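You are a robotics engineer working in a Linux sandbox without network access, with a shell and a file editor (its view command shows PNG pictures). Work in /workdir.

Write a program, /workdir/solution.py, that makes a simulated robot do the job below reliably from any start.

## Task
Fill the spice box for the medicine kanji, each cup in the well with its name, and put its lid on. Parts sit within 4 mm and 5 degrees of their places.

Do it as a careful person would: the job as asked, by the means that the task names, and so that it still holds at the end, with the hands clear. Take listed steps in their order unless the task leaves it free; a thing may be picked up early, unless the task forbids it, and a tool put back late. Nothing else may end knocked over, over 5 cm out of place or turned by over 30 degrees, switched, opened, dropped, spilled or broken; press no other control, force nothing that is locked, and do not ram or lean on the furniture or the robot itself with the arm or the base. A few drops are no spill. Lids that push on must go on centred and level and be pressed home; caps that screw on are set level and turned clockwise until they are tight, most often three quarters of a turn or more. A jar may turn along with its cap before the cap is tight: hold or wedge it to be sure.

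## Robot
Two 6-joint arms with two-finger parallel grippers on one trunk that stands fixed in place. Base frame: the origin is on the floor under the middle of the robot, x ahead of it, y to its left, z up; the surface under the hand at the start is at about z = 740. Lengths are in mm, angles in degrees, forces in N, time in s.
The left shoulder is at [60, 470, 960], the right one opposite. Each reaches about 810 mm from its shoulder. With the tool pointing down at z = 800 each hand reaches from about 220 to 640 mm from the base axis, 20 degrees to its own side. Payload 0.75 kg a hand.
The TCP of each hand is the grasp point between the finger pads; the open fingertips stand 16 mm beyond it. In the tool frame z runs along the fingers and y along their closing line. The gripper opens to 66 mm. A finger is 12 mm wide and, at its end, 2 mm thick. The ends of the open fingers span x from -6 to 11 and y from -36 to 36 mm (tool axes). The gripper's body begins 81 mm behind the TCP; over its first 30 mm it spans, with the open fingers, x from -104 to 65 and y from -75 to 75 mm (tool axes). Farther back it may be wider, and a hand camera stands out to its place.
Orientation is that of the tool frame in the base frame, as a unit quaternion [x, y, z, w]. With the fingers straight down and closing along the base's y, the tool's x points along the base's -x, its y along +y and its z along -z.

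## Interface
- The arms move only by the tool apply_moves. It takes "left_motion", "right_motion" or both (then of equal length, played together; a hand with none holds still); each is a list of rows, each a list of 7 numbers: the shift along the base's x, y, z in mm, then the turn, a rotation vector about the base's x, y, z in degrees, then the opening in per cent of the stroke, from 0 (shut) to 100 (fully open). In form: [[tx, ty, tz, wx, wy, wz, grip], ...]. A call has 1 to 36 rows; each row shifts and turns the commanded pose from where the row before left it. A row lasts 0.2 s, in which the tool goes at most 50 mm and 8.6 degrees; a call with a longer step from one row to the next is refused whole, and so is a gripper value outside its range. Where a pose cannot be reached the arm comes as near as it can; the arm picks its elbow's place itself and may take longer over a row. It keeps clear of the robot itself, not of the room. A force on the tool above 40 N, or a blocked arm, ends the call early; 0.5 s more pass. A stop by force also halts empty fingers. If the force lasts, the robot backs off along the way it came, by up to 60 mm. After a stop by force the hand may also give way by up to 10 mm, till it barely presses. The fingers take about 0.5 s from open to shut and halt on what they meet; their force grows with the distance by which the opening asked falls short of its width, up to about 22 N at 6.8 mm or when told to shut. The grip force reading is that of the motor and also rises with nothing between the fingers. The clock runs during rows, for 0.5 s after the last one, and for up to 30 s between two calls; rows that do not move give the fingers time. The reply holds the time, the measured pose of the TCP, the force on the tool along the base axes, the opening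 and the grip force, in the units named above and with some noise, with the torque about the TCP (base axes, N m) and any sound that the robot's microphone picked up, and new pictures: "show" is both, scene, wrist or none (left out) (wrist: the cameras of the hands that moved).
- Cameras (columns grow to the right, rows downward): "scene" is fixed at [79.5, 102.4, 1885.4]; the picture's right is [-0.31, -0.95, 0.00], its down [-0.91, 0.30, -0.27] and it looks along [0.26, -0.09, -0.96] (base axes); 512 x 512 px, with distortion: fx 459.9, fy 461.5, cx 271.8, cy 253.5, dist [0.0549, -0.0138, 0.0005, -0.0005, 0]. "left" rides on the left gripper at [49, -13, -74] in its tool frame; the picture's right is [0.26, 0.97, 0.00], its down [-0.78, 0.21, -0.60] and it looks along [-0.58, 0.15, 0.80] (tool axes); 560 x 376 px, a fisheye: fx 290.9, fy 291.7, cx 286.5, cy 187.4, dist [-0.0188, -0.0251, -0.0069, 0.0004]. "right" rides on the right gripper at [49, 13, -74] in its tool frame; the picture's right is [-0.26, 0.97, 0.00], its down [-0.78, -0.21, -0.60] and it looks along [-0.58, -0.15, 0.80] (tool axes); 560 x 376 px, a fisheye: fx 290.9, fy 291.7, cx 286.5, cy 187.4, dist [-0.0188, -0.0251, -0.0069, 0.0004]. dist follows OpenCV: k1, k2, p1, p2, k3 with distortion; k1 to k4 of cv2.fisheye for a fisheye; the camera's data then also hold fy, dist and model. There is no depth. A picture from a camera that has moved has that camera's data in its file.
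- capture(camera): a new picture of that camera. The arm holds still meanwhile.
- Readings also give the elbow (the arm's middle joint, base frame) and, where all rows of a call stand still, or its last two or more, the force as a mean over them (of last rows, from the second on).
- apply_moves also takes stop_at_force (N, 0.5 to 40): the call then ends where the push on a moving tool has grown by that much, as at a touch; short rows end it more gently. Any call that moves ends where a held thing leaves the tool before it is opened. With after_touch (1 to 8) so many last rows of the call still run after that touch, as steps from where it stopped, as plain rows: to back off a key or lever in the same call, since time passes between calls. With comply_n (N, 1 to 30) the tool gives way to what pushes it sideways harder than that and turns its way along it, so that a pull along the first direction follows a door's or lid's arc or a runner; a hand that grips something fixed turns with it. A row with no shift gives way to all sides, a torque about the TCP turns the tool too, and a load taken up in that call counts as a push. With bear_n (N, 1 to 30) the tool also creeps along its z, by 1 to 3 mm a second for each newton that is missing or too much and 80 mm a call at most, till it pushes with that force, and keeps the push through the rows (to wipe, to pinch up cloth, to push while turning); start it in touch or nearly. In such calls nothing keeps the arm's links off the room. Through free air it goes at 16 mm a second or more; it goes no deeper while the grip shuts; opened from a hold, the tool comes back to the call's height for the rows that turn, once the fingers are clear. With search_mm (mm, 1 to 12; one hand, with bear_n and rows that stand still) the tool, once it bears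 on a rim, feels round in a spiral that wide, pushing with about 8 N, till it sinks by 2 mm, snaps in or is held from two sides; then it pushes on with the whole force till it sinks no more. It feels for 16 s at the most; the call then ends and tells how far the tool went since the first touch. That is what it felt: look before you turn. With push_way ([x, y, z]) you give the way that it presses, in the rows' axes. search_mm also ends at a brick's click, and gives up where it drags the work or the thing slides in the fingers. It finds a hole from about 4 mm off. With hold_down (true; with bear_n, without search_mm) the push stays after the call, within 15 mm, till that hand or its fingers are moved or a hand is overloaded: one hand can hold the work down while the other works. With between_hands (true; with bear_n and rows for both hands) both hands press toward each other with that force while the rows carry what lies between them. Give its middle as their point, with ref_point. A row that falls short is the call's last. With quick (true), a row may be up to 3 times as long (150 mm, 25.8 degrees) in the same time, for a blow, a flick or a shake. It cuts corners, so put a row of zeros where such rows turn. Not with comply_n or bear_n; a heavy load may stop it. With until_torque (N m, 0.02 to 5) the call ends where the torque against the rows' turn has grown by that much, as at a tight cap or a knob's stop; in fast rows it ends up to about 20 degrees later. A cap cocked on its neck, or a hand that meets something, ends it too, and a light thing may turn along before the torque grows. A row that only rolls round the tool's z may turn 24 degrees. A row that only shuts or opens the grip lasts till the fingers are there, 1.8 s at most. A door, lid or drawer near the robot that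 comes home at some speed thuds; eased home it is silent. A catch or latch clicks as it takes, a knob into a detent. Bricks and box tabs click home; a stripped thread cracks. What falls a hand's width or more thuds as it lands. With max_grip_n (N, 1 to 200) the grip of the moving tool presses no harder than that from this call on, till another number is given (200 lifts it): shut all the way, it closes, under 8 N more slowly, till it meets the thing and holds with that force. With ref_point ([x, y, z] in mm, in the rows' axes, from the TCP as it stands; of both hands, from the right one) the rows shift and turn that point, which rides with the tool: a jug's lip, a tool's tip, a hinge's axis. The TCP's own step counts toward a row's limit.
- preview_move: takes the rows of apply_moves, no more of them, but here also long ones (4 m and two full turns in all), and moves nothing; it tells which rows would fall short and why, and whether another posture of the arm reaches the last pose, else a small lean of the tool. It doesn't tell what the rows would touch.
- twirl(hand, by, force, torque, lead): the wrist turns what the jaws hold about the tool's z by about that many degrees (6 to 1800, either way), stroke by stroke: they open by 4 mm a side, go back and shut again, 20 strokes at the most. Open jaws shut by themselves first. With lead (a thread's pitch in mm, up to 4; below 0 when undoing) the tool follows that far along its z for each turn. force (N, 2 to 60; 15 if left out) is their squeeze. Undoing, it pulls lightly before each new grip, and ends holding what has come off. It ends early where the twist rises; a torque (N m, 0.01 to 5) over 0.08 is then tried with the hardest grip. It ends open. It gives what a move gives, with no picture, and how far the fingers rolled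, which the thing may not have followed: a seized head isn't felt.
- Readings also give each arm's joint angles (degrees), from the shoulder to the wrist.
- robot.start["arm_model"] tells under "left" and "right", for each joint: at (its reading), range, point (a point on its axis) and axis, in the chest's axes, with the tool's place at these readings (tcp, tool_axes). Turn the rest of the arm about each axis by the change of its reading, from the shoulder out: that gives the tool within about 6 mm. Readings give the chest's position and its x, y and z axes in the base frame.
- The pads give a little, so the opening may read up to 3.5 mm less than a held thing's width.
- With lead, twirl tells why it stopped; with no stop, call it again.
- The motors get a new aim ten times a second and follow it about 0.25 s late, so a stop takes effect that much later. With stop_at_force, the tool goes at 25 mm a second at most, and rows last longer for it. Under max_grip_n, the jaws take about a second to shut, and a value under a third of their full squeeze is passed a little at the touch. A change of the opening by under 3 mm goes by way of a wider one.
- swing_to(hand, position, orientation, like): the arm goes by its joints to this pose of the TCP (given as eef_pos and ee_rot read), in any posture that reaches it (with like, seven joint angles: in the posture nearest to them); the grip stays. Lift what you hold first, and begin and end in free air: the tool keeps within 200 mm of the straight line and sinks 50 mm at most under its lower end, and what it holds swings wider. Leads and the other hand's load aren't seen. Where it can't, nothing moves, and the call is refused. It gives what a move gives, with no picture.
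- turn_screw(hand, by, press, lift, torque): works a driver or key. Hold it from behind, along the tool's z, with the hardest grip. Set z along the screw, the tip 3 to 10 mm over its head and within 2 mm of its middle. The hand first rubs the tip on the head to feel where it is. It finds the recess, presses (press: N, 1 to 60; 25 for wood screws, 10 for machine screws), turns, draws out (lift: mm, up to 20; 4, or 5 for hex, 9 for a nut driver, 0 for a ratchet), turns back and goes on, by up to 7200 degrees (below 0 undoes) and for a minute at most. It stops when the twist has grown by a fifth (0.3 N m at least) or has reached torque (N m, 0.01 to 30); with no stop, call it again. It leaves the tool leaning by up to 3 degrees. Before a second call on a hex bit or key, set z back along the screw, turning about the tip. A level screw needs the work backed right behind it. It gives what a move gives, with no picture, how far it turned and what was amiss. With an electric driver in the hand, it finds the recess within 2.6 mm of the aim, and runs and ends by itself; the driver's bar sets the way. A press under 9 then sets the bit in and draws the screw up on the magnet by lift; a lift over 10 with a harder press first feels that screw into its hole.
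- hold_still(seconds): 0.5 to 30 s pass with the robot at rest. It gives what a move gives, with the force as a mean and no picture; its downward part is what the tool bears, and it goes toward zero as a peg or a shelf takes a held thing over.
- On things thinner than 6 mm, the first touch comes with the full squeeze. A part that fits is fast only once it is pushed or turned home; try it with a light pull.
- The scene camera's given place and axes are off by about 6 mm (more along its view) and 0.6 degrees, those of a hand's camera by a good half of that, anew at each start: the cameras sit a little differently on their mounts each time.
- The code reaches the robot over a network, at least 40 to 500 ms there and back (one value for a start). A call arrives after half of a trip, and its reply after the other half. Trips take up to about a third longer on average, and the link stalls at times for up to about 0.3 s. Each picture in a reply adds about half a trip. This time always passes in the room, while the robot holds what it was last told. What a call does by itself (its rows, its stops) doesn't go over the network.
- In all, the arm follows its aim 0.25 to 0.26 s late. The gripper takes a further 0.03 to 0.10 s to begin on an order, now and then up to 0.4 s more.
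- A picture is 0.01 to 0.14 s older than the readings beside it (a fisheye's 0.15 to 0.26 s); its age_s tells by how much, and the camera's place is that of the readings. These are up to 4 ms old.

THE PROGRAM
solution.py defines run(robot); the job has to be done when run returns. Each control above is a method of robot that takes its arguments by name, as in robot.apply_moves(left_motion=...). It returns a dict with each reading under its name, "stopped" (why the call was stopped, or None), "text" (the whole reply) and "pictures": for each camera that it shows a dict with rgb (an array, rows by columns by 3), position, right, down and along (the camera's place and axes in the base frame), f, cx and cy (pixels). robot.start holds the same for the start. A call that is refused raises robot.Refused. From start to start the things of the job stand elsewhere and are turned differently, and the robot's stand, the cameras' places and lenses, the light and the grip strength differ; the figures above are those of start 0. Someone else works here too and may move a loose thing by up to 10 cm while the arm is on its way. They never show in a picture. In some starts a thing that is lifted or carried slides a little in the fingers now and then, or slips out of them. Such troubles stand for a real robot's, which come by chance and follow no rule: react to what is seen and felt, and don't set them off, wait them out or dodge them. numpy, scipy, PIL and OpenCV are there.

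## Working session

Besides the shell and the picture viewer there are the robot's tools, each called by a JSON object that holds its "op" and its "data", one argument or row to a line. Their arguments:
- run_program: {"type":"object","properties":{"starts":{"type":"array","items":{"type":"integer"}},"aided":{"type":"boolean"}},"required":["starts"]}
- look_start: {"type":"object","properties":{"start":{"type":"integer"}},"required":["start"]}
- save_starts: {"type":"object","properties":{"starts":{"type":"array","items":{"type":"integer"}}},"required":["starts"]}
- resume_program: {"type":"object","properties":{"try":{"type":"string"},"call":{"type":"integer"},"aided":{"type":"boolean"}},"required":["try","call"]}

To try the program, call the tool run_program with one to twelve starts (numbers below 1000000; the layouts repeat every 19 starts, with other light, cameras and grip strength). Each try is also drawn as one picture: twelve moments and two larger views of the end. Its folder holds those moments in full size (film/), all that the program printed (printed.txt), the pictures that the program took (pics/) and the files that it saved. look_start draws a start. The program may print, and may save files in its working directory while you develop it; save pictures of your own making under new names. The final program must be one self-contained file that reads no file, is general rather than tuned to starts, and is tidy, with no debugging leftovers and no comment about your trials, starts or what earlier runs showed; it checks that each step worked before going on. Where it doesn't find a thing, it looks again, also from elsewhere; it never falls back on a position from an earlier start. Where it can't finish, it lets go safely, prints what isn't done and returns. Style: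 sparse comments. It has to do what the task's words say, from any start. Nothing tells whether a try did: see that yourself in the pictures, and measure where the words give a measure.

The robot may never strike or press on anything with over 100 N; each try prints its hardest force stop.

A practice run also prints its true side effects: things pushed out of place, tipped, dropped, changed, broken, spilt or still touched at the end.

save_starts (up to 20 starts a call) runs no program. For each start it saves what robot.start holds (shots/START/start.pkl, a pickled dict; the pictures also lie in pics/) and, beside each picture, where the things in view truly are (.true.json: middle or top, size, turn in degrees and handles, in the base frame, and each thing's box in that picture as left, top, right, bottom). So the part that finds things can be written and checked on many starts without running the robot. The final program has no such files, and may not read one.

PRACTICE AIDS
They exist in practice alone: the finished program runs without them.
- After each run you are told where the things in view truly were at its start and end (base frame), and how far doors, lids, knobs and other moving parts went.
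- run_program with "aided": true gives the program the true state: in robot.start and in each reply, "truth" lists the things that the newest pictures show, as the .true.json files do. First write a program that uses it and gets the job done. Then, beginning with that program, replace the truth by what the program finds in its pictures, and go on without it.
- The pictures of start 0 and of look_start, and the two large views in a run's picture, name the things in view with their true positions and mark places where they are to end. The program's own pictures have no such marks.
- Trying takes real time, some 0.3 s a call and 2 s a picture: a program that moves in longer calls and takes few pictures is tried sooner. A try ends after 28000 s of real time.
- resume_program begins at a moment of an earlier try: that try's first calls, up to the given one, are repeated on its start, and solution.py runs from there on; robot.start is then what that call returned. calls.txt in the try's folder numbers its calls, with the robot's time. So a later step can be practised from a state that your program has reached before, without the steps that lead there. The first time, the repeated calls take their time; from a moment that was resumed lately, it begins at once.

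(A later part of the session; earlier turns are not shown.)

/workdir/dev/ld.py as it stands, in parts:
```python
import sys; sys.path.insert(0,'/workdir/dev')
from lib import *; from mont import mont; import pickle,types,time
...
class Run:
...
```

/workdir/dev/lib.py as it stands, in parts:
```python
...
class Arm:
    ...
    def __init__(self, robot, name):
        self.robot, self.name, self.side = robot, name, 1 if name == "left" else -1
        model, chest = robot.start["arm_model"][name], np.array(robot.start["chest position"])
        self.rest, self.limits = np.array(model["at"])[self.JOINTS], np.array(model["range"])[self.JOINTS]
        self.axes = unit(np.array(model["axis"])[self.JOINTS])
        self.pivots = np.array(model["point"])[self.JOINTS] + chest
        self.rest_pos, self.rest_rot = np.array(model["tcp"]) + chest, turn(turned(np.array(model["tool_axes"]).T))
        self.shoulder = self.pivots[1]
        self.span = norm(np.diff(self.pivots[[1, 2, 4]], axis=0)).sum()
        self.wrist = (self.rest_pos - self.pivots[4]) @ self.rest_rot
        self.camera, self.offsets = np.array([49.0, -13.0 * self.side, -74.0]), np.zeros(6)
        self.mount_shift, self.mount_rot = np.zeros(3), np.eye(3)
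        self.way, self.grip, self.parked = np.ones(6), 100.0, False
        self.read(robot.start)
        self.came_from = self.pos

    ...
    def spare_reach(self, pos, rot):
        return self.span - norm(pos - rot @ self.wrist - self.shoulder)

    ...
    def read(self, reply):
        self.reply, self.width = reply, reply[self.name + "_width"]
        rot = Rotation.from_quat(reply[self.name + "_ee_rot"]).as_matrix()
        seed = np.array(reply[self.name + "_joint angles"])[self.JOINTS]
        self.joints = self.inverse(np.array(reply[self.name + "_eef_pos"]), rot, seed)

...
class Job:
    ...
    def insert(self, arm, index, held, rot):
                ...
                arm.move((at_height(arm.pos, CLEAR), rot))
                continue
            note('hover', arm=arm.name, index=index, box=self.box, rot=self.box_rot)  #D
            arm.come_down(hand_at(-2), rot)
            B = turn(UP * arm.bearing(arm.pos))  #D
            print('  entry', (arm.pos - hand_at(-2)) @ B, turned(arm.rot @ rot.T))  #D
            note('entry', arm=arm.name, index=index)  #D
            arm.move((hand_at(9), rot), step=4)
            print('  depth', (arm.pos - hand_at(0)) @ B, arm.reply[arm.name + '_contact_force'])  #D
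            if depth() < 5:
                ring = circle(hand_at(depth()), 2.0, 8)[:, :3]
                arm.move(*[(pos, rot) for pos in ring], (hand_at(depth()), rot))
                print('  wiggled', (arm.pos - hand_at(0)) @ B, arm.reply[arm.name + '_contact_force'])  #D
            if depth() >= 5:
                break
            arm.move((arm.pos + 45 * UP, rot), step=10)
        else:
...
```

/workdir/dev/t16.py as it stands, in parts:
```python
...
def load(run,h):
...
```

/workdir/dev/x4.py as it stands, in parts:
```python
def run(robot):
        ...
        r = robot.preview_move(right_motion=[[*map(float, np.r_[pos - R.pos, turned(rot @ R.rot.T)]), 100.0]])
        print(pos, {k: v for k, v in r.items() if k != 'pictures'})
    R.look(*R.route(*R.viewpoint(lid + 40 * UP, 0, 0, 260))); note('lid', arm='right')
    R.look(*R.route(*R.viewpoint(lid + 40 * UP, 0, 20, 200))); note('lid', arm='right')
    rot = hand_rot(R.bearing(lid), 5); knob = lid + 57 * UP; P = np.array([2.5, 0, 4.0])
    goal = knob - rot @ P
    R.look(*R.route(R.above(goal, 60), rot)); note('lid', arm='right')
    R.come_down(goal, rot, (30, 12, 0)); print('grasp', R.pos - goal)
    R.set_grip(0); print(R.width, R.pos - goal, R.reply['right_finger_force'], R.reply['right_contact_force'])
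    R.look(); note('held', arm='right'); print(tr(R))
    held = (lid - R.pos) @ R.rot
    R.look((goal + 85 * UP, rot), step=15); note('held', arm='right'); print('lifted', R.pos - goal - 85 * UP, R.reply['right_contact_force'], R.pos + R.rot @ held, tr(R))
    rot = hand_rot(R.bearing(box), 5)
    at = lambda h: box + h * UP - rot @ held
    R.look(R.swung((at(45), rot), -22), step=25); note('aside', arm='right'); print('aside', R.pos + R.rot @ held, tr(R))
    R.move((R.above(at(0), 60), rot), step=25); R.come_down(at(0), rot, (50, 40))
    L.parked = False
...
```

{"op": "run_program", "data": {
  "starts": [17,18,19,20,21,22],
  "aided": true
}}

```text
start 17: the program ran to its end; ended at 596 s after 317 calls; force stops 0; side effects: none; picture: runs/017_start17/film.png
truly, at the start (base frame, mm): spice box middle [478.0, -12.0, 760.0], turned -91.0 degrees; turmeric cup middle [447.0, 165.0, 767.0], turned -93.0 degrees; cumin cup middle [668.0, 215.0, 763.0], turned 66.0 degrees; cress cup middle [550.0, 243.0, 767.0], turned -166.0 degrees; ginger cup middle [364.0, 466.0, 763.0], turned -176.0 degrees; pepper cup middle [614.0, 415.0, 763.0], turned 168.0 degrees; fenugreek cup middle [532.0, 165.0, 767.0], turned -100.0 degrees; cardamom cup middle [506.0, 325.0, 767.0], turned 16.0 degrees; spice box lid middle [406.0, -275.0, 775.0], turned -99.0 degrees; mustard cup middle [362.0, 250.0, 767.0], turned -93.0 degrees; chilli cup middle [447.0, 250.0, 767.0], turned -100.0 degrees; cream tray middle [447.0, 250.0, 745.0], turned -90.0 degrees; leaflet middle [734.0, -49.0, 873.0], turned -86.0 degrees
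truly, at the end (base frame, mm): spice box middle [478.0, -12.0, 760.0], turned -91.0 degrees; turmeric cup middle [477.0, -12.0, 776.0], turned -104.0 degrees; cumin cup middle [478.0, -80.0, 776.0], turned 15.0 degrees; cress cup middle [536.0, -46.0, 776.0], turned 132.0 degrees; ginger cup middle [537.0, 21.0, 776.0], turned 159.0 degrees; pepper cup middle [479.0, 55.0, 776.0], turned 137.0 degrees; fenugreek cup middle [420.0, 23.0, 776.0], turned -119.0 degrees; cardamom cup middle [418.0, -45.0, 776.0], turned -12.0 degrees; spice box lid middle [404.0, -276.0, 775.0], turned -101.0 degrees; mustard cup middle [362.0, 250.0, 767.0], turned -93.0 degrees; chilli cup middle [447.0, 250.0, 767.0], turned -100.0 degrees; cream tray middle [447.0, 250.0, 745.0], turned -90.0 degrees
  lid entry [-0.7  0.6  2.7]
Stopped: the lid does not sit on the box. Not in place: the lid.

start 18: the program ran to its end; ended at 492 s after 228 calls; force stops 0; side effects: none; picture: runs/017_start18/film.png
truly, at the start (base frame, mm): spice box middle [462.0, -36.0, 760.0], turned -84.0 degrees; turmeric cup middle [657.0, 247.0, 763.0], turned -146.0 degrees; cumin cup middle [634.0, 428.0, 763.0], turned 4.0 degrees; cress cup middle [535.0, 283.0, 767.0], turned -82.0 degrees; ginger cup middle [362.0, 165.0, 767.0], turned -86.0 degrees; pepper cup middle [473.0, 463.0, 763.0], turned -82.0 degrees; fenugreek cup middle [492.0, 151.0, 767.0], turned -77.0 degrees; cardamom cup middle [382.0, 325.0, 767.0], turned 83.0 degrees; spice box lid middle [527.0, -389.0, 775.0], turned -4.0 degrees; mustard cup middle [362.0, 250.0, 767.0], turned -93.0 degrees; chilli cup middle [447.0, 250.0, 767.0], turned -100.0 degrees; cream tray middle [447.0, 250.0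, 745.0], turned -90.0 degrees; leaflet middle [724.0, -30.0, 873.0], turned -93.0 degrees
truly, at the end (base frame, mm): spice box middle [462.0, -36.0, 760.0], turned -84.0 degrees; turmeric cup middle [462.0, -36.0, 776.0], turned -177.0 degrees; cumin cup middle [469.0, -104.0, 776.0], turned -68.0 degrees; cress cup middle [524.0, -63.0, 776.0], turned -142.0 degrees; ginger cup middle [516.0, 4.0, 776.0], turned -91.0 degrees; pepper cup middle [454.0, 32.0, 776.0], turned -109.0 degrees; fenugreek cup middle [399.0, -8.0, 776.0], turned -95.0 degrees; cardamom cup middle [407.0, -77.0, 776.0], turned 38.0 degrees; spice box lid middle [462.0, -35.0, 806.0], turned 33.0 degrees; mustard cup middle [362.0, 250.0, 767.0], turned -93.0 degrees; chilli cup middle [447.0, 250.0, 767.0], turned -100.0 degrees; cream tray middle [447.0, 250.0, 745.0], turned -90.0 degrees
  lid sits [ 0.5  2.5 -1.1] 1.1
The box is filled and its lid is on.

start 19: the program ran to its end; ended at 454 s after 273 calls; force stops 0; side effects: none; picture: runs/017_start19/film.png
truly, at the start (base frame, mm): spice box middle [368.0, -186.0, 760.0], turned -19.0 degrees; turmeric cup middle [397.0, 65.0, 767.0], turned -93.0 degrees; cumin cup middle [312.0, 235.0, 767.0], turned -100.0 degrees; cress cup middle [604.0, 178.0, 763.0], turned -104.0 degrees; ginger cup middle [439.0, 364.0, 763.0], turned -151.0 degrees; pepper cup middle [287.0, 364.0, 763.0], turned 148.0 degrees; fenugreek cup middle [496.0, 104.0, 767.0], turned 29.0 degrees; cardamom cup middle [645.0, 272.0, 763.0], turned 6.0 degrees; spice box lid middle [441.0, -502.0, 775.0], turned -70.0 degrees; mustard cup middle [312.0, 150.0, 767.0], turned -93.0 degrees; chilli cup middle [397.0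, 150.0, 767.0], turned -100.0 degrees; cream tray middle [397.0, 150.0, 745.0], turned -90.0 degrees; leaflet middle [678.0, -128.0, 873.0], turned -89.0 degrees; paste cup middle [697.0, 165.0, 776.0], turned -90.0 degrees
truly, at the end (base frame, mm): spice box middle [368.0, -186.0, 760.0], turned -19.0 degrees; turmeric cup middle [367.0, -186.0, 776.0], turned -108.0 degrees; cumin cup middle [432.0, -208.0, 776.0], turned -127.0 degrees; cress cup middle [419.0, -141.0, 776.0], turned -170.0 degrees; ginger cup middle [355.0, -119.0, 776.0], turned 140.0 degrees; pepper cup middle [303.0, -165.0, 776.0], turned 84.0 degrees; fenugreek cup middle [316.0, -230.0, 776.0], turned -30.0 degrees; cardamom cup middle [380.0, -252.0, 776.0], turned -58.0 degrees; spice box lid middle [369.0, -187.0, 806.0], turned -23.0 degrees; mustard cup middle [312.0, 150.0, 767.0], turned -93.0 degrees; chilli cup middle [397.0, 150.0, 767.0], turned -100.0 degrees; cream tray middle [397.0, 150.0, 745.0], turned -90.0 degrees
  lid sits [ 1.1 -0.8 -0.7] 0.1
The box is filled and its lid is on.

start 20: the program ran to its end; ended at 348 s after 200 calls; force stops 0; side effects: none; picture: runs/017_start20/film.png
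truly, at the start (base frame, mm): spice box middle [417.0, -83.0, 760.0], turned -100.0 degrees; turmeric cup middle [397.0, 115.0, 767.0], turned -93.0 degrees; cumin cup middle [366.0, 290.0, 767.0], turned 142.0 degrees; cress cup middle [482.0, 200.0, 767.0], turned -79.0 degrees; ginger cup middle [312.0, 115.0, 767.0], turned -86.0 degrees; pepper cup middle [501.0, 383.0, 763.0], turned 121.0 degrees; fenugreek cup middle [581.0, 219.0, 763.0], turned 172.0 degrees; cardamom cup middle [624.0, 337.0, 763.0], turned -115.0 degrees; spice box lid middle [386.0, -376.0, 775.0], turned -141.0 degrees; mustard cup middle [312.0, 200.0, 767.0], turned -93.0 degrees; chilli cup middle [397.0, 200.0, 767.0], turned -100.0 degrees; cream tray middle [397.0, 200.0, 745.0], turned -90.0 degrees; leaflet middle [670.0, -98.0, 873.0], turned -90.0 degrees
truly, at the end (base frame, mm): spice box middle [417.0, -83.0, 760.0], turned -100.0 degrees; turmeric cup middle [416.0, -82.0, 776.0], turned -84.0 degrees; cress cup middle [468.0, -127.0, 776.0], turned -149.0 degrees; ginger cup middle [480.0, -60.0, 776.0], turned -108.0 degrees; pepper cup middle [428.0, -16.0, 776.0], turned 90.0 degrees; fenugreek cup middle [364.0, -39.0, 776.0], turned 139.0 degrees; cardamom cup middle [352.0, -106.0, 776.0], turned -144.0 degrees; spice box lid middle [416.0, -84.0, 806.0], turned -111.0 degrees; mustard cup middle [312.0, 200.0, 767.0], turned -93.0 degrees; chilli cup middle [397.0, 200.0, 767.0], turned -100.0 degrees; cream tray middle [397.0, 200.0, 745.0], turned -90.0 degrees
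  lid sits [ 1.4  0.3 -2.7] 0.1
The box is filled and its lid is on.

start 21: the program ran to its end; ended at 412 s after 226 calls; force stops 0; side effects: none; picture: runs/017_start21/film.png
truly, at the start (base frame, mm): spice box middle [449.0, -64.0, 760.0], turned 176.0 degrees; turmeric cup middle [450.0, 143.0, 767.0], turned -97.0 degrees; cumin cup middle [378.0, 319.0, 767.0], turned -104.0 degrees; cress cup middle [466.0, 432.0, 763.0], turned -56.0 degrees; ginger cup middle [365.0, 149.0, 767.0], turned -90.0 degrees; pepper cup middle [547.0, 212.0, 767.0], turned 176.0 degrees; fenugreek cup middle [627.0, 317.0, 763.0], turned -14.0 degrees; cardamom cup middle [463.0, 312.0, 767.0], turned -83.0 degrees; spice box lid middle [471.0, -346.0, 775.0], turned 35.0 degrees; mustard cup middle [372.0, 234.0, 767.0], turned -97.0 degrees; chilli cup middle [456.0, 228.0, 767.0], turned -104.0 degrees; cream tray middle [456.0, 228.0, 745.0], turned -94.0 degrees
truly, at the end (base frame, mm): spice box middle [449.0, -64.0, 760.0], turned 176.0 degrees; turmeric cup middle [450.0, -64.0, 776.0], turned -100.0 degrees; cumin cup middle [381.0, -58.0, 776.0], turned -138.0 degrees; cress cup middle [410.0, -121.0, 776.0], turned -119.0 degrees; ginger cup middle [478.0, -125.0, 776.0], turned -101.0 degrees; pepper cup middle [516.0, -67.0, 776.0], turned 144.0 degrees; fenugreek cup middle [488.0, -7.0, 776.0], turned -62.0 degrees; spice box lid middle [449.0, -64.0, 806.0], turned 64.0 degrees; mustard cup middle [371.0, 234.0, 767.0], turned -97.0 degrees; chilli cup middle [456.0, 228.0, 767.0], turned -104.0 degrees; cream tray middle [456.0, 228.0, 745.0], turned -94.0 degrees
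  lid sits [-0.5  1.  -0.9] 0.1
The box is filled and its lid is on.

start 22: the program ran to its end; ended at 379 s after 225 calls; force stops 0; side effects: none; picture: runs/017_start22/film.png
truly, at the start (base frame, mm): spice box middle [418.0, -58.0, 760.0], turned 95.0 degrees; turmeric cup middle [293.0, 307.0, 767.0], turned -8.0 degrees; cumin cup middle [414.0, 335.0, 767.0], turned 62.0 degrees; cress cup middle [589.0, 388.0, 763.0], turned 122.0 degrees; ginger cup middle [295.0, 153.0, 767.0], turned -91.0 degrees; pepper cup middle [612.0, 254.0, 763.0], turned 108.0 degrees; fenugreek cup middle [474.0, 252.0, 767.0], turned -39.0 degrees; cardamom cup middle [402.0, 437.0, 763.0], turned -9.0 degrees; spice box lid middle [401.0, -375.0, 775.0], turned 20.0 degrees; chilli cup middle [386.0, 231.0, 767.0], turned -105.0 degrees; mustard cup middle [302.0, 238.0, 767.0], turned -98.0 degrees; cream tray middle [386.0, 231.0, 745.0], turned -95.0 degrees; paste cup middle [697.0, 265.0, 776.0], turned -90.0 degrees; leaflet middle [682.0, -20.0, 873.0], turned -92.0 degrees
truly, at the end (base frame, mm): spice box middle [418.0, -58.0, 760.0], turned 95.0 degrees; turmeric cup middle [418.0, -59.0, 776.0], turned -36.0 degrees; cumin cup middle [411.0, 11.0, 776.0], turned -5.0 degrees; ginger cup middle [362.0, -96.0, 776.0], turned -84.0 degrees; pepper cup middle [424.0, -126.0, 776.0], turned 37.0 degrees; spice box lid middle [418.0, -56.0, 806.0], turned 54.0 degrees; mustard cup middle [302.0, 238.0, 767.0], turned -98.0 degrees; chilli cup middle [387.0, 231.0, 767.0], turned -105.0 degrees; cream tray middle [387.0, 231.0, 745.0], turned -95.0 degrees; paste cup middle [697.0, 265.0, 776.0], turned -90.0 degrees
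  lid sits [ 0.3  2.  -1.4] 0.1
The box is filled and its lid is on.
```

```bash
cd /workdir; grep -n "lid" runs/017_start17/out.txt | cut -c1-200; for s in 18 19 20 21 22; do echo == $s; grep "lid" runs/017_start$s/out.txt | cut -c1-200; done; echo; grep -v "^ \|^cal\|^box\|^cups" runs/017_start*/out.txt | grep -v ":[a-z]*$"
```

```text
175:  lid q 0.92 [ 409.9 -272.8  738.1] [ -69.5 -265.5  -41.2] [ 0.   0.4 -0. ]
176:  lid q 0.88 [ 409.4 -271.9  736.9] [ -70.  -264.6  -42.3] [-0.1 -0.3 -0. ]
178:  lid q 0.72 [ 411.1 -271.9  736.9] [ -69.2 -262.5  -41.8] [-0.2  1.4  0. ]
179:  lid grasp [-0.6 -0.2  0.5]
180:  lid width 27.0 [-0.9 -0.1 -0. ]
181:  lid entry [ -7.8 -10.4  -4.8]
182:  lid down [-5.9 -7.6 -5. ] [10.1, 9.1, 5.0]
183:  lid pressed [-5.5 -7.3 -5. ] [2.3, 2.2, 6.1]
184:  lid q 0.79 [476.1 -14.6 771.8] [-4.2 -5.2 -6.8] [ 3.1 -1.9 -0. ]
185:  lid q 0.78 [476.5 -13.7 772.1] [-3.8 -4.2 -6.6] [ 3.  -1.9  0. ]
186:  lid sits [-4.  -4.7  3.3] 3.6
187:  lid q 0.88 [476.4 -14.6 772. ] [-3.9 -5.1 -6.7] [ 3.  -2.4 -0. ]
188:  lid q 0.87 [476.1 -14.5 770.6] [-4.2 -5.1 -8.1] [ 3.4 -2.  -0.1]
189:  lid q 0.69 [476.9 -14.5 771.9] [-3.4 -5.  -6.7] [ 3.4 -1.1 -0.1]
190:  lid grasp [-2.4  0.  -4.4]
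191:  lid width 26.5 [-2.3 -0.2 -4.2]
192:  lid entry [-0.4 -0.8  3.1]
193:  lid q 0.86 [ 408.1 -273.2  738.3] [ -72.2 -263.7  -40.3] [-0.3  0.4 -0. ]
194:  lid q 0.87 [ 408.2 -273.2  737.7] [ -72.1 -263.7  -41. ] [ 0.  -0.4  0. ]
196:  lid q 0.66 [ 408.3 -272.5  737.2] [ -71.8 -263.6  -41.2] [-0.9  0.2 -0. ]
197:  lid grasp [-1.2  0.8  0.4]
198:  lid width 27.1 [-1.2 -0.  -0.3]
199:  lid entry [ -9.8 -10.4   2. ]
200:  lid down [-6.3 -6.5 -5.3] [11.4, 13.2, 0.2]
201:  lid pressed [-6.  -6.4 -5.4] [6.5, 7.6, 7.5]
202:  lid q 0.77 [475.7 -13.3 772.1] [-4.4 -4.4 -6.3] [ 2.3 -1.8 -0. ]
203:  lid q 0.55 [475.9  -8.1 772.7] [-4.1  0.8 -5.7] [-0.1 -0.9 -0. ]
204:  lid sits [-4.2 -1.8  4. ] 1.7
205:  lid q 0.89 [476.5 -13.3 772. ] [-3.5 -4.3 -6.3] [ 2.3 -2.1  0. ]
206:  lid q 0.88 [476.1 -12.8 772.1] [-3.9 -3.9 -6.2] [ 2.6 -2.  -0.1]
207:  lid q 0.65 [477.2 -12.6 772. ] [-2.9 -3.7 -6.4] [ 2.1 -0.4 -0.1]
208:  lid grasp [-1.6 -0.9  1.2]
209:  lid width 26.3 [-3.1 -1.  -3.9]
210:  lid entry [-0.2  1.5  6.6]
211:  lid q 0.86 [ 405.7 -274.1  739.1] [ -74.3 -265.2  -39.3] [-0.5  0.8 -0. ]
212:  lid q 0.87 [ 406.1 -274.3  737.3] [ -73.9 -265.3  -41.1] [-0.  -0.4 -0. ]
214:  lid q 0.68 [ 406.1 -273.7  737.5] [ -73.8 -264.6  -40.9] [-0.9  0.3 -0. ]
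215:  lid grasp [ 0.2 -0.3 -0.5]
216:  lid width 26.9 [ 0.3 -0.4 -1. ]
217:  lid entry [-5.5 -5.8  5. ]
218:  lid down [-6.9 -6.3 -4. ] [7.5, 7.3, 5.3]
219:  lid pressed [-6.8 -6.2 -4. ] [5.2, 5.8, 7.5]
220:  lid q 0.75 [475.3 -12.9 772. ] [-4.6 -3.9 -6.3] [ 2.4 -2.3 -0. ]
221:  lid q 0.52 [475.6  -8.  772.2] [-4.2  1.1 -6.1] [ 0.2 -1.1 -0. ]
222:  lid sits [-4.4 -1.4  3.8] 2.1
223:  lid q 0.85 [475.7 -13.3 772. ] [-4.1 -4.2 -6.3] [ 2.3 -2.2 -0. ]
224:  lid q 0.87 [475.7 -13.2 772.1] [-4.1 -4.2 -6.2] [ 2.7 -2.3 -0.1]
225:  lid q 0.70 [476.6 -13.2 771.7] [-3.2 -4.1 -6.6] [ 2.3 -1.  -0.1]
226:  lid grasp [-1.1  0.3  0.4]
227:  lid width 27.3 [-1.5  0.5  0.5]
228:  lid entry [-0.7  0.6  2.7]
229:Stopped: the lid does not sit on the box. Not in place: the lid.
== 18
  lid q 0.88 [ 535.6 -390.2  738.2] [  64.9 -354.   -41.3] [ 0. -0.  0.]
  lid q 0.89 [ 535.9 -390.4  737.8] [  65.1 -354.2  -41.8] [-0.1 -0.3  0. ]
  lid q 0.79 [ 536.7 -390.8  737.5] [  65.8 -352.2  -41.5] [-0.7  0.8 -0. ]
  lid grasp [-0.2 -0.1 -0.2]
  lid width 26.6 [-0.7 -1.1 -1.2]
  lid entry [ 0.8 -0.9  4.6]
  lid down [ 0.6  2.1 -5.8] [1.4, 1.3, -1.1]
  lid pressed [  1.5   3.5 -10.1] [0.1, -0.2, 9.8]
  lid q 0.83 [471.1 -35.2 767.3] [  0.2   3.4 -11.8] [ 0.1  0.2 -0. ]
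  lid q 0.67 [471.8 -36.9 768.7] [  0.9   1.7 -10.4] [-1.8 -1.7 -0. ]
  lid sits [ 0.5  2.5 -1.1] 1.1
The box is filled and its lid is on.
== 19
  lid q 0.78 [ 448.5 -498.2  736.5] [  76.5 -316.6  -41.7] [ 0.7  1.4 -0. ]
  lid q 0.87 [ 447.6 -497.7  736.4] [  75.6 -316.1  -41.7] [-0.2 -0.2 -0. ]
  lid q 0.72 [ 447.6 -497.1  736.5] [  75.  -315.7  -41.5] [-0.5  0.1 -0. ]
  lid grasp [ 1.2 -1.2  1.1]
  lid width 26.8 [ 0.  -0.9  0.4]
  lid entry [-0.3 -1.7  2.7]
  lid down [ 0.9 -0.5 -7.5] [-7.6, -8.0, 14.2]
  lid pressed [ 0.8 -0.5 -7.5] [-5.0, -5.1, 8.4]
  lid q 0.76 [ 373.5 -182.8  767.1] [  0.9  -1.4 -10.9] [ 0.   0.1 -0. ]
  lid q 0.77 [ 373.8 -181.5  767.6] [  1.2  -0.1 -10.5] [0.1 0.1 0. ]
  lid sits [ 1.1 -0.8 -0.7] 0.1
The box is filled and its lid is on.
== 20
  lid q 0.91 [ 392.3 -376.   738.3] [ -34.2 -293.4  -41.3] [-0.5  0.5  0. ]
  lid q 0.83 [ 392.1 -376.4  737.6] [ -34.4 -293.8  -41.9] [-0.1 -0.2  0. ]
  lid q 0.73 [ 393.3 -376.2  737.9] [ -32.1 -291.2  -41.9] [-0.9  0.9 -0. ]
  lid grasp [-0.5  1.1 -0.8]
  lid width 26.3 [-0.1 -0.1 -0.9]
  lid entry [ 0.5 -0.7  3.2]
  lid down [ 0.8  1.  -8.5] [1.5, 1.3, 0.3]
  lid pressed [  1.5   1.6 -10.3] [0.9, 0.0, 10.0]
  lid q 0.79 [426.3 -83.4 767. ] [  0.9   1.5 -12.8] [ 0.2  0.3 -0. ]
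  lid q 0.70 [427.3 -85.8 767.1] [  1.8  -0.9 -12.7] [-0.1 -0.4 -0. ]
  lid sits [ 1.4  0.3 -2.7] 0.1
The box is filled and its lid is on.
== 21
  lid q 0.83 [ 473.8 -346.6  737.2] [  22.5 -282.7  -40. ] [ 0.   0.6 -0. ]
  lid q 0.86 [ 473.8 -346.   735.3] [  22.5 -282.1  -41.9] [-0.2 -0.  -0. ]
  lid q 0.76 [ 475.4 -345.7  736.1] [  23.8 -281.   -42. ] [-0.7  0.7 -0. ]
  lid grasp [-0.6 -0.5 -1.3]
  lid width 26.7 [-0.7 -0.6 -1.5]
  lid entry [ 0.3 -2.4  2.8]
  lid down [-0.9  0.7 -5. ] [0.9, 0.9, 0.3]
  lid pressed [-0.1  1.8 -7.3] [-2.9, -2.2, 9.1]
  lid q 0.82 [450.5 -63.4 767.3] [ -1.1   1.3 -10.9] [-0.   0.3 -0. ]
  lid q 0.75 [451.8 -64.  767.1] [  0.2   0.7 -11. ] [ 0.2 -0.3 -0. ]
  lid sits [-0.5  1.  -0.9] 0.1
The box is filled and its lid is on.
== 22
  lid q 0.95 [ 403.4 -375.4  737.2] [ -16.5 -317.8  -41.9] [-0.4  0.6  0. ]
  lid q 0.83 [ 403.3 -375.   736.8] [ -16.6 -317.5  -42.3] [-0.1 -0.2 -0. ]
  lid q 0.78 [ 403.9 -374.5  737. ] [ -16.1 -317.4  -41.9] [-0.8  0.5 -0. ]
  lid grasp [0.7 0.2 0.8]
  lid width 27.0 [0.6 0.2 0.1]
  lid entry [0.2 0.3 2.6]
  lid down [-0.3  0.8 -6.3] [0.8, -1.0, 0.2]
  lid pressed [ 0.4  1.9 -8.1] [-2.9, -3.7, 8.8]
  lid q 0.82 [420.  -55.5 767.8] [ -0.1   1.6 -11. ] [-0.2  0.3 -0. ]
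  lid q 0.75 [420.7 -54.7 767. ] [  0.6   2.4 -11.8] [ 0.  -0.2 -0. ]
  lid sits [ 0.3  2.  -1.4] 0.1
The box is filled and its lid is on.

runs/017_start17/out.txt:the hand did not get round the cumin cup
runs/017_start17/out.txt:the cumin cup is not where it was
runs/017_start17/out.txt:Stopped: the lid does not sit on the box. Not in place: the lid.
runs/017_start18/out.txt:The box is filled and its lid is on.
runs/017_start19/out.txt:the hand did not get round the cress cup
runs/017_start19/out.txt:the hand did not get round the cress cup
runs/017_start19/out.txt:The box is filled and its lid is on.
runs/017_start20/out.txt:The box is filled and its lid is on.
runs/017_start21/out.txt:the cress cup is not where it was
runs/017_start21/out.txt:The box is filled and its lid is on.
runs/017_start22/out.txt:The box is filled and its lid is on.
```

```bash
cd /workdir; grep -n -B8 -A8 "did not get round" runs/017_start17/out.txt runs/017_start19/out.txt | cut -d/ -f2- | cut -c1-190; cat > dev/u30.py <<'E'
import sys; sys.path.insert(0,'/workdir/dev')
from ld import *
r=Run(sys.argv[1]); a=r.arms[sys.argv[2]]
for i in range(int(sys.argv[3]),int(sys.argv[4])):
    n,k,rep=r.log[i]; a.read(rep)
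    rows=k.get(a.name+'_motion')
    if rows is None: continue
    txt=[l for l in rep['text'].split('\n') if not l.split(':')[0].strip().replace('left_','').replace('right_','') in ('t','eef_pos','ee_rot','contact_force','torque','width','finger_force','joint angles','elbow','chest position','chest axes')]
    print(i,len(rows),np.sum(rows,0)[:3],'pos',a.pos,'spare %.0f'%a.spare_reach(a.pos,a.rot),a.joints,rep[a.name+'_contact_force'],[t[:150] for t in txt if 'picture' not in t])
E
python3 - <<'E'
import pickle
for s in (17,19):
    log,notes=pickle.load(open(f'/workdir/runs/017_start{s}/log.pkl','rb'))
    print([(i,t,k.get('text','')) for i,t,k in notes if t in('trouble','lid')])
E
```

```text
017_start17/out.txt-86-  seated q 0.86 [-0.3  1.9 -0.9] [ 0.2 -0.1  0. ]
017_start17/out.txt-87-cumin
017_start17/out.txt-88-  relay [334.  66. 740.]
017_start17/out.txt-89-  plan left 21
017_start17/out.txt-90-  cup q 0.72 [-1.2 -1.3 -1.8] 786.2 [ 0.2 -0.4 -0. ]
017_start17/out.txt-91-  close 0.3 [ 0.3 16.7]
017_start17/out.txt-92-  cup q 0.96 [ 3.7 -1.3 -2.4] 783.8 [-0.2 -0.  -0. ]
017_start17/out.txt-93-  grasp [1.8 0.8 4.5]
017_start17/out.txt:94:the hand did not get round the cumin cup
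017_start17/out.txt-95-cumin
017_start17/out.txt-96-  relay [334.  66. 740.]
017_start17/out.txt-97-  plan left 21
017_start17/out.txt-98-  cup q 0.88 [0.1 0.5 0.3] 784.0 [-0.1 -0.1  0. ]
017_start17/out.txt-99-  close 0.2 [ 0.2 17.9]
017_start17/out.txt-100-  cup q 0.95 [ 0.1 -0.5 -0.6] 783.4 [-0.2 -0.1  0. ]
017_start17/out.txt-101-  grasp [1.7 0.3 2.7]
017_start17/out.txt-102-  width 48.2
--
017_start19/out.txt-59-  seated q 0.87 [-0.1  0.6  0.8] [ 0.3 -0.1  0. ]
017_start19/out.txt-60-cress
017_start19/out.txt-61-  relay [271. -51. 740.]
017_start19/out.txt-62-  plan left 12
017_start19/out.txt-63-  cup q 0.86 [ 0.9  0.9 -4.4] 783.6 [ 0.1 -0.   0. ]
017_start19/out.txt-64-  close 0.1 [ 0.1 33.8]
017_start19/out.txt-65-  cup q 0.92 [ 0.3 -0.3 -2.1] 781.5 [-0.3 -0.4 -0. ]
017_start19/out.txt-66-  grasp [ 1.4 -0.1  5.7]
017_start19/out.txt:67:the hand did not get round the cress cup
017_start19/out.txt-68-cress
017_start19/out.txt-69-  relay [271. -51. 740.]
017_start19/out.txt-70-  plan left 12
017_start19/out.txt-71-  cup q 0.97 [-0.   0.3  1.2] 782.8 [-0.1 -0.3 -0. ]
017_start19/out.txt-72-  close 0.1 [ 0.1 34.2]
017_start19/out.txt-73-  cup q 0.93 [-0.1 -0.3 -0. ] 782.8 [-0.3 -0.3 -0. ]
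017_start19/out.txt-74-  grasp [-4.1  0.3 -4.4]
017_start19/out.txt:75:the hand did not get round the cress cup
017_start19/out.txt-76-cress
017_start19/out.txt-77-  relay [271. -51. 740.]
017_start19/out.txt-78-  plan left 12
017_start19/out.txt-79-  cup q 0.96 [ 0.3 -0.1  0.3] 783.1 [-0.  -0.2 -0. ]
017_start19/out.txt-80-  close 0.1 [ 0.1 34.1]
017_start19/out.txt-81-  cup q 0.88 [ 0.1  0.  -0.3] 782.7 [-0.1 -0.4  0. ]
017_start19/out.txt-82-  grasp [ 0.2  0.8 -0.7]
017_start19/out.txt-83-  width 47.7
[(108, 'trouble', 'the hand did not get round the cumin cup'), (125, 'trouble', 'the cumin cup is not where it was'), (209, 'lid', ''), (210, 'lid', ''), (214, 'lid', ''), (227, 'lid', ''), (228, 'lid', ''), (229, 'lid', ''), (230, 'lid', ''), (233, 'lid', ''), (245, 'lid', ''), (246, 'lid', ''), (250, 'lid', ''), (263, 'lid', ''), (264, 'lid', ''), (265, 'lid', ''), (266, 'lid', ''), (269, 'lid', ''), (281, 'lid', ''), (282, 'lid', ''), (286, 'lid', ''), (299, 'lid', ''), (300, 'lid', ''), (301, 'lid', ''), (302, 'lid', ''), (305, 'lid', '')]
[(78, 'trouble', 'the hand did not get round the cress cup'), (86, 'trouble', 'the hand did not get round the cress cup'), (253, 'lid', ''), (254, 'lid', ''), (258, 'lid', ''), (271, 'lid', ''), (272, 'lid', '')]
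```

```bash
cd /workdir; python3 dev/u30.py runs/017_start17 right 209 228 | cut -c1-420; echo; python3 dev/u30.py runs/017_start19 left 72 96 | cut -c1-330;  echo; python3 dev/u30.py runs/017_start17 left 102 117 | cut -c1-330
```

```text
209 5 [ 77.36 -34.23  -2.91] pos [ 392.88 -412.26  989.26] spare 169 [ 9.77  3.96 99.46 -0.61 87.56 -5.31] [-5.8, -1.4, -1.9] ['left_mean force: [4.11, -2.15, 0.81]', 'right_mean force: [-5.03, -0.53, -2.06]', "right joints allow a turn about the tool's z of: [180.0, -170.0]"]
210 6 [-17.11 107.58 -89.42] pos [ 380.16 -305.45  905.06] spare 233 [ 27.03   4.2  115.96  -0.43  55.53  -5.7 ] [1.1, 0.8, 1.9] ['left_mean force: [3.92, -2.36, 0.41]', 'right_mean force: [0.62, 0.2, 1.8]', "right joints allow a turn about the tool's z of: [180.0, -170.0]"]
211 9 [ 76.33 249.63   8.74] pos [452.96 -59.36 901.42] spare 36 [46.11 44.43 51.44 -0.5  79.95 -4.84] [-7.5, -9.4, -1.4] ['left_mean force: [3.07, -1.99, 0.42]', 'right_mean force: [-6.54, -7.1, -1.15]', "right joints allow a turn about the tool's z of: [180.0, -170.0]"]
212 6 [ -16.18 -214.96   -4.19] pos [ 437.11 -271.03  900.23] spare 175 [ 27.54  15.4  101.08  -0.16  58.68  -5.45] [5.0, 3.3, -1.4] ["right joints allow a turn about the tool's z of: [180.0, -170.0]"]
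213 1 [ -5.26   2.37 -30.9 ] pos [ 434.83 -270.67  878.53] spare 182 [ 27.77  17.16 103.07  -0.27  55.2   -5.26] [2.1, 0.4, 1.4] ["right joints allow a turn about the tool's z of: [180.0, -170.0]"]
214 4 [ -6.73  -0.1  -21.12] pos [ 428.43 -268.81  856.45] spare 192 [ 28.44  18.61 105.74  -0.35  51.08  -4.53] [1.6, -0.1, 3.0] ['left_mean force: [2.43, -1.55, 0.07]', 'right_mean force: [1.76, 0.14, 2.32]', "right joints allow a turn about the tool's z of: [180.0, -170.0]"]
215 4 [ -8.03  -1.14 -27.82] pos [ 419.37 -269.7   827.43] spare 207 [ 28.98  20.59 109.4   -0.49  45.33  -3.76] [0.3, -0.4, 2.1] ["right joints allow a turn about the tool's z of: [180.0, -170.0]"]
216 3 [ -3.95  -0.72 -16.14] pos [ 415.5  -271.87  810.74] spare 213 [ 28.98  22.1  111.01  -0.48  42.32  -3.75] [2.2, 0.5, 2.2] ["right joints allow a turn about the tool's z of: [180.0, -170.0]"]
217 2 [ -2.49   1.03 -10.41] pos [ 412.48 -270.99  800.67] spare 215 [ 29.33  23.28 111.52  -0.57  40.98  -3.57] [1.5, -0.5, 2.6] ["right joints allow a turn about the tool's z of: [180.0, -170.0]"]
218 2 [0. 0. 0.] pos [ 412.17 -270.88  800.16] spare 215 [ 29.41  23.38 111.47  -0.71  41.08  -3.36] [0.9, -0.4, 4.3] ['left_mean force: [2.23, -1.31, -0.01]', 'right_mean force: [1.08, -0.37, 3.83]', "right joints allow a turn about the tool's z of: [180.0, -170.0]"]
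219 18 [ 71.19 251.78  77.29] pos [477.08 -23.44 859.42] spare 1 [46.7  66.52 16.67 -0.19 93.23 -3.93] [-4.9, -5.7, -2.7] ["right joints allow a turn about the tool's z of: [0.0, 0.0]"]
220 2 [-0.5   4.69 -1.44] pos [477.7  -17.09 858.11] spare 0 [47.18 69.39 11.22 -0.56 94.59 -4.01] [-4.8, -4.7, -2.9] ["right joints allow a turn about the tool's z of: [170.0, -170.0]"]
221 2 [ -1.15   1.62 -18.41] pos [478.5  -14.77 838.53] spare 1 [47.24 68.24 17.31 -0.46 89.63 -3.9 ] [2.6, 1.7, -2.6] ["right joints allow a turn about the tool's z of: [170.0, -170.0]"]
222 2 [-6.67 -3.93  1.51] pos [473.14 -19.14 833.99] spare 8 [47.37 62.35 29.91 -0.57 83.06 -2.99] [13.5, 13.0, -2.6] ["right joints allow a turn about the tool's z of: [170.0, -170.0]"]
223 6 [  0.68   2.6  -12.25] pos [475.01 -16.37 833.8 ] spare 6 [47.42 63.09 28.52 -0.57 83.1  -3.05] [10.1, 9.1, 5.0] ["right joints allow a turn about the tool's z of: [170.0, -170.0]"]
224 6 [0. 0. 0.] pos [475.45 -16.03 833.82] spare 8 [47.41 62.1  30.52 -0.57 81.47 -3.09] [2.3, 2.2, 6.1] ['left_mean force: [1.36, -0.86, 0.01]', 'right_mean force: [7.53, 6.75, 6.29]', "right joints allow a turn about the tool's z of: [170.0, -170.0]"]
225 2 [0. 0. 0.] pos [474.72 -17.46 830.39] spare 7 [47.34 62.99 29.36 -0.48 82.58 -3.13] [-5.7, -6.9, 2.7] ['left_mean force: [1.27, -0.95, 0.06]', 'right_mean force: [-5.6, -6.91, 2.58]', "right joints allow a turn about the tool's z of: [170.0, -170.0]"]
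226 5 [-0.2  -0.22 49.89] pos [472.81 -16.49 877.08] spare 0 [47.56 66.84 12.71 -0.56 95.5  -3.03] [-3.1, -3.4, 0.0] ["right joints allow a turn about the tool's z of: [170.0, -170.0]"]
227 8 [-69.54 -18.38  48.34] pos [403.67 -31.71 919.08] spare 60 [ 56.02  36.62  63.41 -13.17  71.53  47.78] [6.2, 9.5, 0.9] ['left_mean force: [0.97, -0.88, -0.32]', 'right_mean force: [6.28, 8.53, 0.85]', "right joints allow a turn about the tool's z of: [120.0, -220.0]"]

73 13 [ 264.01 -161.06 -159.42] pos [583.74 216.15 831.74] spare 56 [25.99 46.86 60.53  2.28 61.18  0.79] [-4.4, 1.5, 1.1] ['left_mean force: [-5.83, 2.53, 1.18]', 'right_mean force: [3.48, 2.27, 0.44]', "left joints allow a turn about the tool's z of: [170.0, -170.0]"]
74 2 [ 31.46 -30.81   6.18] pos [615.69 186.94 837.43] spare 20 [27.11 56.74 40.55  2.31 69.52  1.04] [-10.7, 5.7, 0.3] ["left joints allow a turn about the tool's z of: [170.0, -170.0]"]
75 5 [ -7.32   4.17 -27.62] pos [608.56 190.49 804.86] spare 28 [27.15 57.34 45.55  2.22 65.    1.51] [6.8, -2.1, 0.4] ['left_mean force: [5.39, -2.37, 0.41]', 'right_mean force: [3.12, 1.94, 0.21]', "left joints allow a turn about the tool's z of: [170.0, -170.0]"]
76 3 [ -2.42  -1.56 -15.  ] pos [604.85 192.26 784.71] spare 34 [27.19 57.45 49.36  2.13 60.73  2.03] [8.9, -3.3, -0.4] ["left joints allow a turn about the tool's z of: [170.0, -170.0]"]
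77 2 [-0.71 -3.13 -5.92] pos [604.89 188.73 784.7 ] spare 34 [27.5  57.48 49.39  2.05 60.19  2.34] [5.7, -2.4, -0.5] ["left joints allow a turn about the tool's z of: [170.0, -170.0]"]
78 2 [-1.2  -1.76 -9.85] pos [604.95 186.18 780.57] spare 35 [27.69 57.65 49.96  2.1  58.83  2.47] [0.4, 0.9, 1.8] ["left joints allow a turn about the tool's z of: [170.0, -170.0]"]
79 2 [0. 0. 0.] pos [604.75 186.17 780.28] spare 35 [27.7  57.63 50.07  2.1  58.74  2.48] [0.0, 0.7, 1.4] ['left_mean force: [-0.34, 0.64, 1.58]', 'right_mean force: [2.59, 1.63, 0.21]', "left joints allow a turn about the tool's z of: [170.0, -170.0]"]
80 4 [  4.07  -2.83 101.83] pos [606.85 182.5  860.73] spare 22 [27.82 53.65 42.05  2.39 71.19  2.86] [0.9, 0.1, -3.5] ["left joints allow a turn about the tool's z of: [170.0, -170.0]"]
81 5 [-21.23  33.98 -36.02] pos [587.1  212.9  837.97] spare 56 [26.13 46.44 60.26  2.27 60.54  1.15] [6.0, -3.0, -0.7] ['left_mean force: [5.96, -3.23, -0.56]', 'right_mean force: [2.13, 1.61, -0.13]', "left joints allow a turn about the tool's z of: [170.0, -170.0]"]
82 2 [ 28.38 -27.56  -0.92] pos [614.   189.6  839.04] spare 24 [26.98 55.41 42.86  2.27 68.31  1.09] [-10.6, 6.1, 1.0] ["left joints allow a turn about the tool's z of: [170.0, -170.0]"]
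83 5 [ -5.46   1.51 -30.12] pos [610.9  190.84 815.1 ] spare 29 [27.03 56.1  46.14  2.2  64.59  1.49] [2.4, -1.4, 2.0] ['left_mean force: [2.01, -0.55, 1.53]', 'right_mean force: [2.34, 1.42, -0.26]', "left joints allow a turn about the tool's z of: [170.0, -170.0]"]
84 3 [ -3.73  -1.75 -19.52] pos [607.53 189.3  797.05] spare 31 [27.29 57.11 47.65  2.23 62.38  2.02] [2.8, -1.9, 2.2] ["left joints allow a turn about the tool's z of: [170.0, -170.0]"]
85 3 [ -2.41  -1.27 -12.59] pos [603.99 187.73 784.27] spare 34 [27.54 57.46 49.49  2.33 60.15  2.27] [1.3, -0.7, 1.4] ["left joints allow a turn about the tool's z of: [170.0, -170.0]"]
86 2 [-0.44 -0.72 -8.22] pos [600.14 189.07 771.7 ] spare 34 [27.72 58.66 49.45  1.89 60.28  2.52] [-5.7, 2.8, 1.7] ["left joints allow a turn about the tool's z of: [170.0, -170.0]"]
87 2 [0. 0. 0.] pos [600.14 188.97 771.7 ] spare 34 [27.73 58.67 49.42  1.88 60.3   2.53] [-5.9, 3.8, 1.5] ['left_mean force: [-6.11, 3.71, 1.51]', 'right_mean force: [1.83, 1.07, -0.26]', "left joints allow a turn about the tool's z of: [170.0, -170.0]"]
88 4 [  4.09  -2.85 110.22] pos [606.08 187.56 862.76] spare 21 [27.63 53.99 40.83  1.79 73.32  2.75] [2.3, -1.0, -3.0] ["left joints allow a turn about the tool's z of: [170.0, -170.0]"]
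89 5 [-20.57  29.   -36.63] pos [582.6  212.28 837.1 ] spare 58 [26.37 45.87 61.48  2.3  60.21  1.47] [7.3, -3.5, -1.5] ['left_mean force: [7.73, -4.04, -1.17]', 'right_mean force: [1.35, 1.53, -0.34]', "left joints allow a turn about the tool's z of: [170.0, -170.0]"]
90 2 [ 33.07 -27.36   0.24] pos [617.82 186.22 841.99] spare 20 [27.08 56.43 40.38  2.31 69.26  1.46] [-11.2, 5.9, -0.3] ["left joints allow a turn about the tool's z of: [170.0, -170.0]"]
91 5 [ -8.95   4.52 -32.79] pos [611.7  189.4  815.23] spare 26 [27.17 57.05 44.17  2.   66.1   2.  ] [0.0, -0.4, 2.1] ['left_mean force: [-0.41, 0.53, 1.38]', 'right_mean force: [1.28, 0.99, -0.21]', "left joints allow a turn about the tool's z of: [170.0, -170.0]"]
92 3 [ -3.85  -1.03 -19.56] pos [608.67 189.02 797.65] spare 30 [27.29 57.44 46.87  2.13 62.87  1.85] [1.4, -0.6, 2.3] ["left joints allow a turn about the tool's z of: [170.0, -170.0]"]
93 3 [ -2.81  -1.14 -12.96] pos [605.42 187.33 783.9 ] spare 33 [27.62 57.76 49.    1.97 60.17  2.6 ] [0.5, -0.8, 2.1] ["left joints allow a turn about the tool's z of: [170.0, -170.0]"]
94 2 [-1.41 -0.42 -7.83] pos [604.55 187.43 775.33] spare 34 [27.66 58.56 49.09  1.91 59.55  2.67] [0.0, 0.4, 1.3] ["left joints allow a turn about the tool's z of: [170.0, -170.0]"]
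95 2 [0. 0. 0.] pos [603.33 187.43 774.12] spare 34 [27.66 58.54 49.34  2.11 59.5   2.58] [-3.4, 1.9, 4.5] ['left_mean force: [-3.13, 1.97, 3.15]', 'right_mean force: [1.24, 0.79, -0.05]', "left joints allow a turn about the tool's z of: [170.0, -170.0]"]

103 14 [ 317.42 -120.19 -153.06] pos [630.06 252.21 825.26] spare 59 [20.38 47.52 62.06  3.58 50.11 -4.09] [-8.1, 2.1, 2.1] ['left_mean force: [-7.86, 2.57, 0.9]', 'right_mean force: [3.38, 1.5, 0.47]', "left joints allow a turn about the tool's z of: [170.0, -180.0]"]
104 2 [ 42.32 -29.12  15.61] pos [673.32 228.98 837.93] spare 17 [20.88 58.86 37.98  3.7  60.63 -4.12] [-12.3, 4.2, -0.7] ["left joints allow a turn about the tool's z of: [170.0, -180.0]"]
105 4 [ -7.95  -0.36 -26.08] pos [667.65 227.32 814.13] spare 21 [21.24 59.49 41.15  3.58 57.62 -3.43] [3.3, 0.5, 0.6] ['left_mean force: [3.89, -0.79, 1.07]', 'right_mean force: [3.18, 1.65, 0.25]', "left joints allow a turn about the tool's z of: [170.0, -170.0]"]
106 3 [ -1.31  -1.99 -18.58] pos [668.4  225.27 801.1 ] spare 23 [21.53 60.17 42.54  2.99 54.76 -2.46] [0.8, 0.0, 2.8] ["left joints allow a turn about the tool's z of: [170.0, -170.0]"]
107 3 [ -2.01  -1.46 -14.39] pos [663.92 224.86 782.27] spare 24 [21.71 61.5  43.32  3.   53.69 -2.21] [-5.9, 2.4, 1.3] ["left joints allow a turn about the tool's z of: [170.0, -170.0]"]
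108 2 [ 1.2  -2.07 -5.18] pos [667.04 222.73 781.57] spare 24 [21.73 61.51 43.77  3.17 51.91 -2.25] [2.9, -0.9, 2.7] ["left joints allow a turn about the tool's z of: [170.0, -170.0]"]
109 2 [0. 0. 0.] pos [666.84 222.65 781.18] spare 24 [21.74 61.6  43.63  3.19 52.06 -2.24] [1.7, 0.0, 2.1] ['left_mean force: [1.78, -0.51, 2.17]', 'right_mean force: [2.7, 1.37, -0.04]', "left joints allow a turn about the tool's z of: [170.0, -170.0]"]
110 4 [  3.89  -2.79 102.05] pos [667.8  222.86 856.3 ] spare 14 [21.76 57.86 36.23  2.96 64.15 -2.1 ] [0.4, -0.1, -3.0] ["left joints allow a turn about the tool's z of: [170.0, -170.0]"]
111 5 [-30.41  31.18 -34.97] pos [638.8  246.17 842.61] spare 53 [20.44 47.26 59.55  4.24 50.94 -4.68] [4.7, -1.9, 0.9] ['left_mean force: [5.57, -2.49, 0.3]', 'right_mean force: [2.26, 1.0, 0.18]', "left joints allow a turn about the tool's z of: [170.0, -180.0]"]
112 2 [ 37.16 -23.95  -3.95] pos [675.93 229.61 837.23] spare 15 [20.78 59.71 36.46  3.58 61.21 -4.15] [-11.4, 5.4, -0.3] ["left joints allow a turn about the tool's z of: [170.0, -180.0]"]
113 4 [ -6.72  -1.89 -27.49] pos [672.21 225.75 816.38] spare 18 [21.23 60.53 38.79  3.51 58.39 -3.71] [2.5, 0.4, 1.5] ['left_mean force: [2.36, -0.15, 1.84]', 'right_mean force: [2.24, 0.76, -0.1]', "left joints allow a turn about the tool's z of: [170.0, -170.0]"]
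114 3 [ -3.49  -1.22 -19.88] pos [668.16 224.73 794.4 ] spare 21 [21.56 61.22 41.65  3.08 55.08 -2.56] [3.2, -0.7, 1.7] ["left joints allow a turn about the tool's z of: [170.0, -170.0]"]
115 2 [ -1.7   -1.04 -10.6 ] pos [663.64 224.51 781.29] spare 23 [21.76 61.8  42.86  2.93 54.11 -2.33] [-10.6, 4.1, 0.2] ["left joints allow a turn about the tool's z of: [170.0, -170.0]"]
116 2 [ 1.72 -1.63 -4.56] pos [666.97 222.34 779.4 ] spare 23 [21.78 62.23 42.63  3.13 52.83 -2.35] [-5.7, 2.0, 2.0] ["left joints allow a turn about the tool's z of: [170.0, -170.0]"]
```

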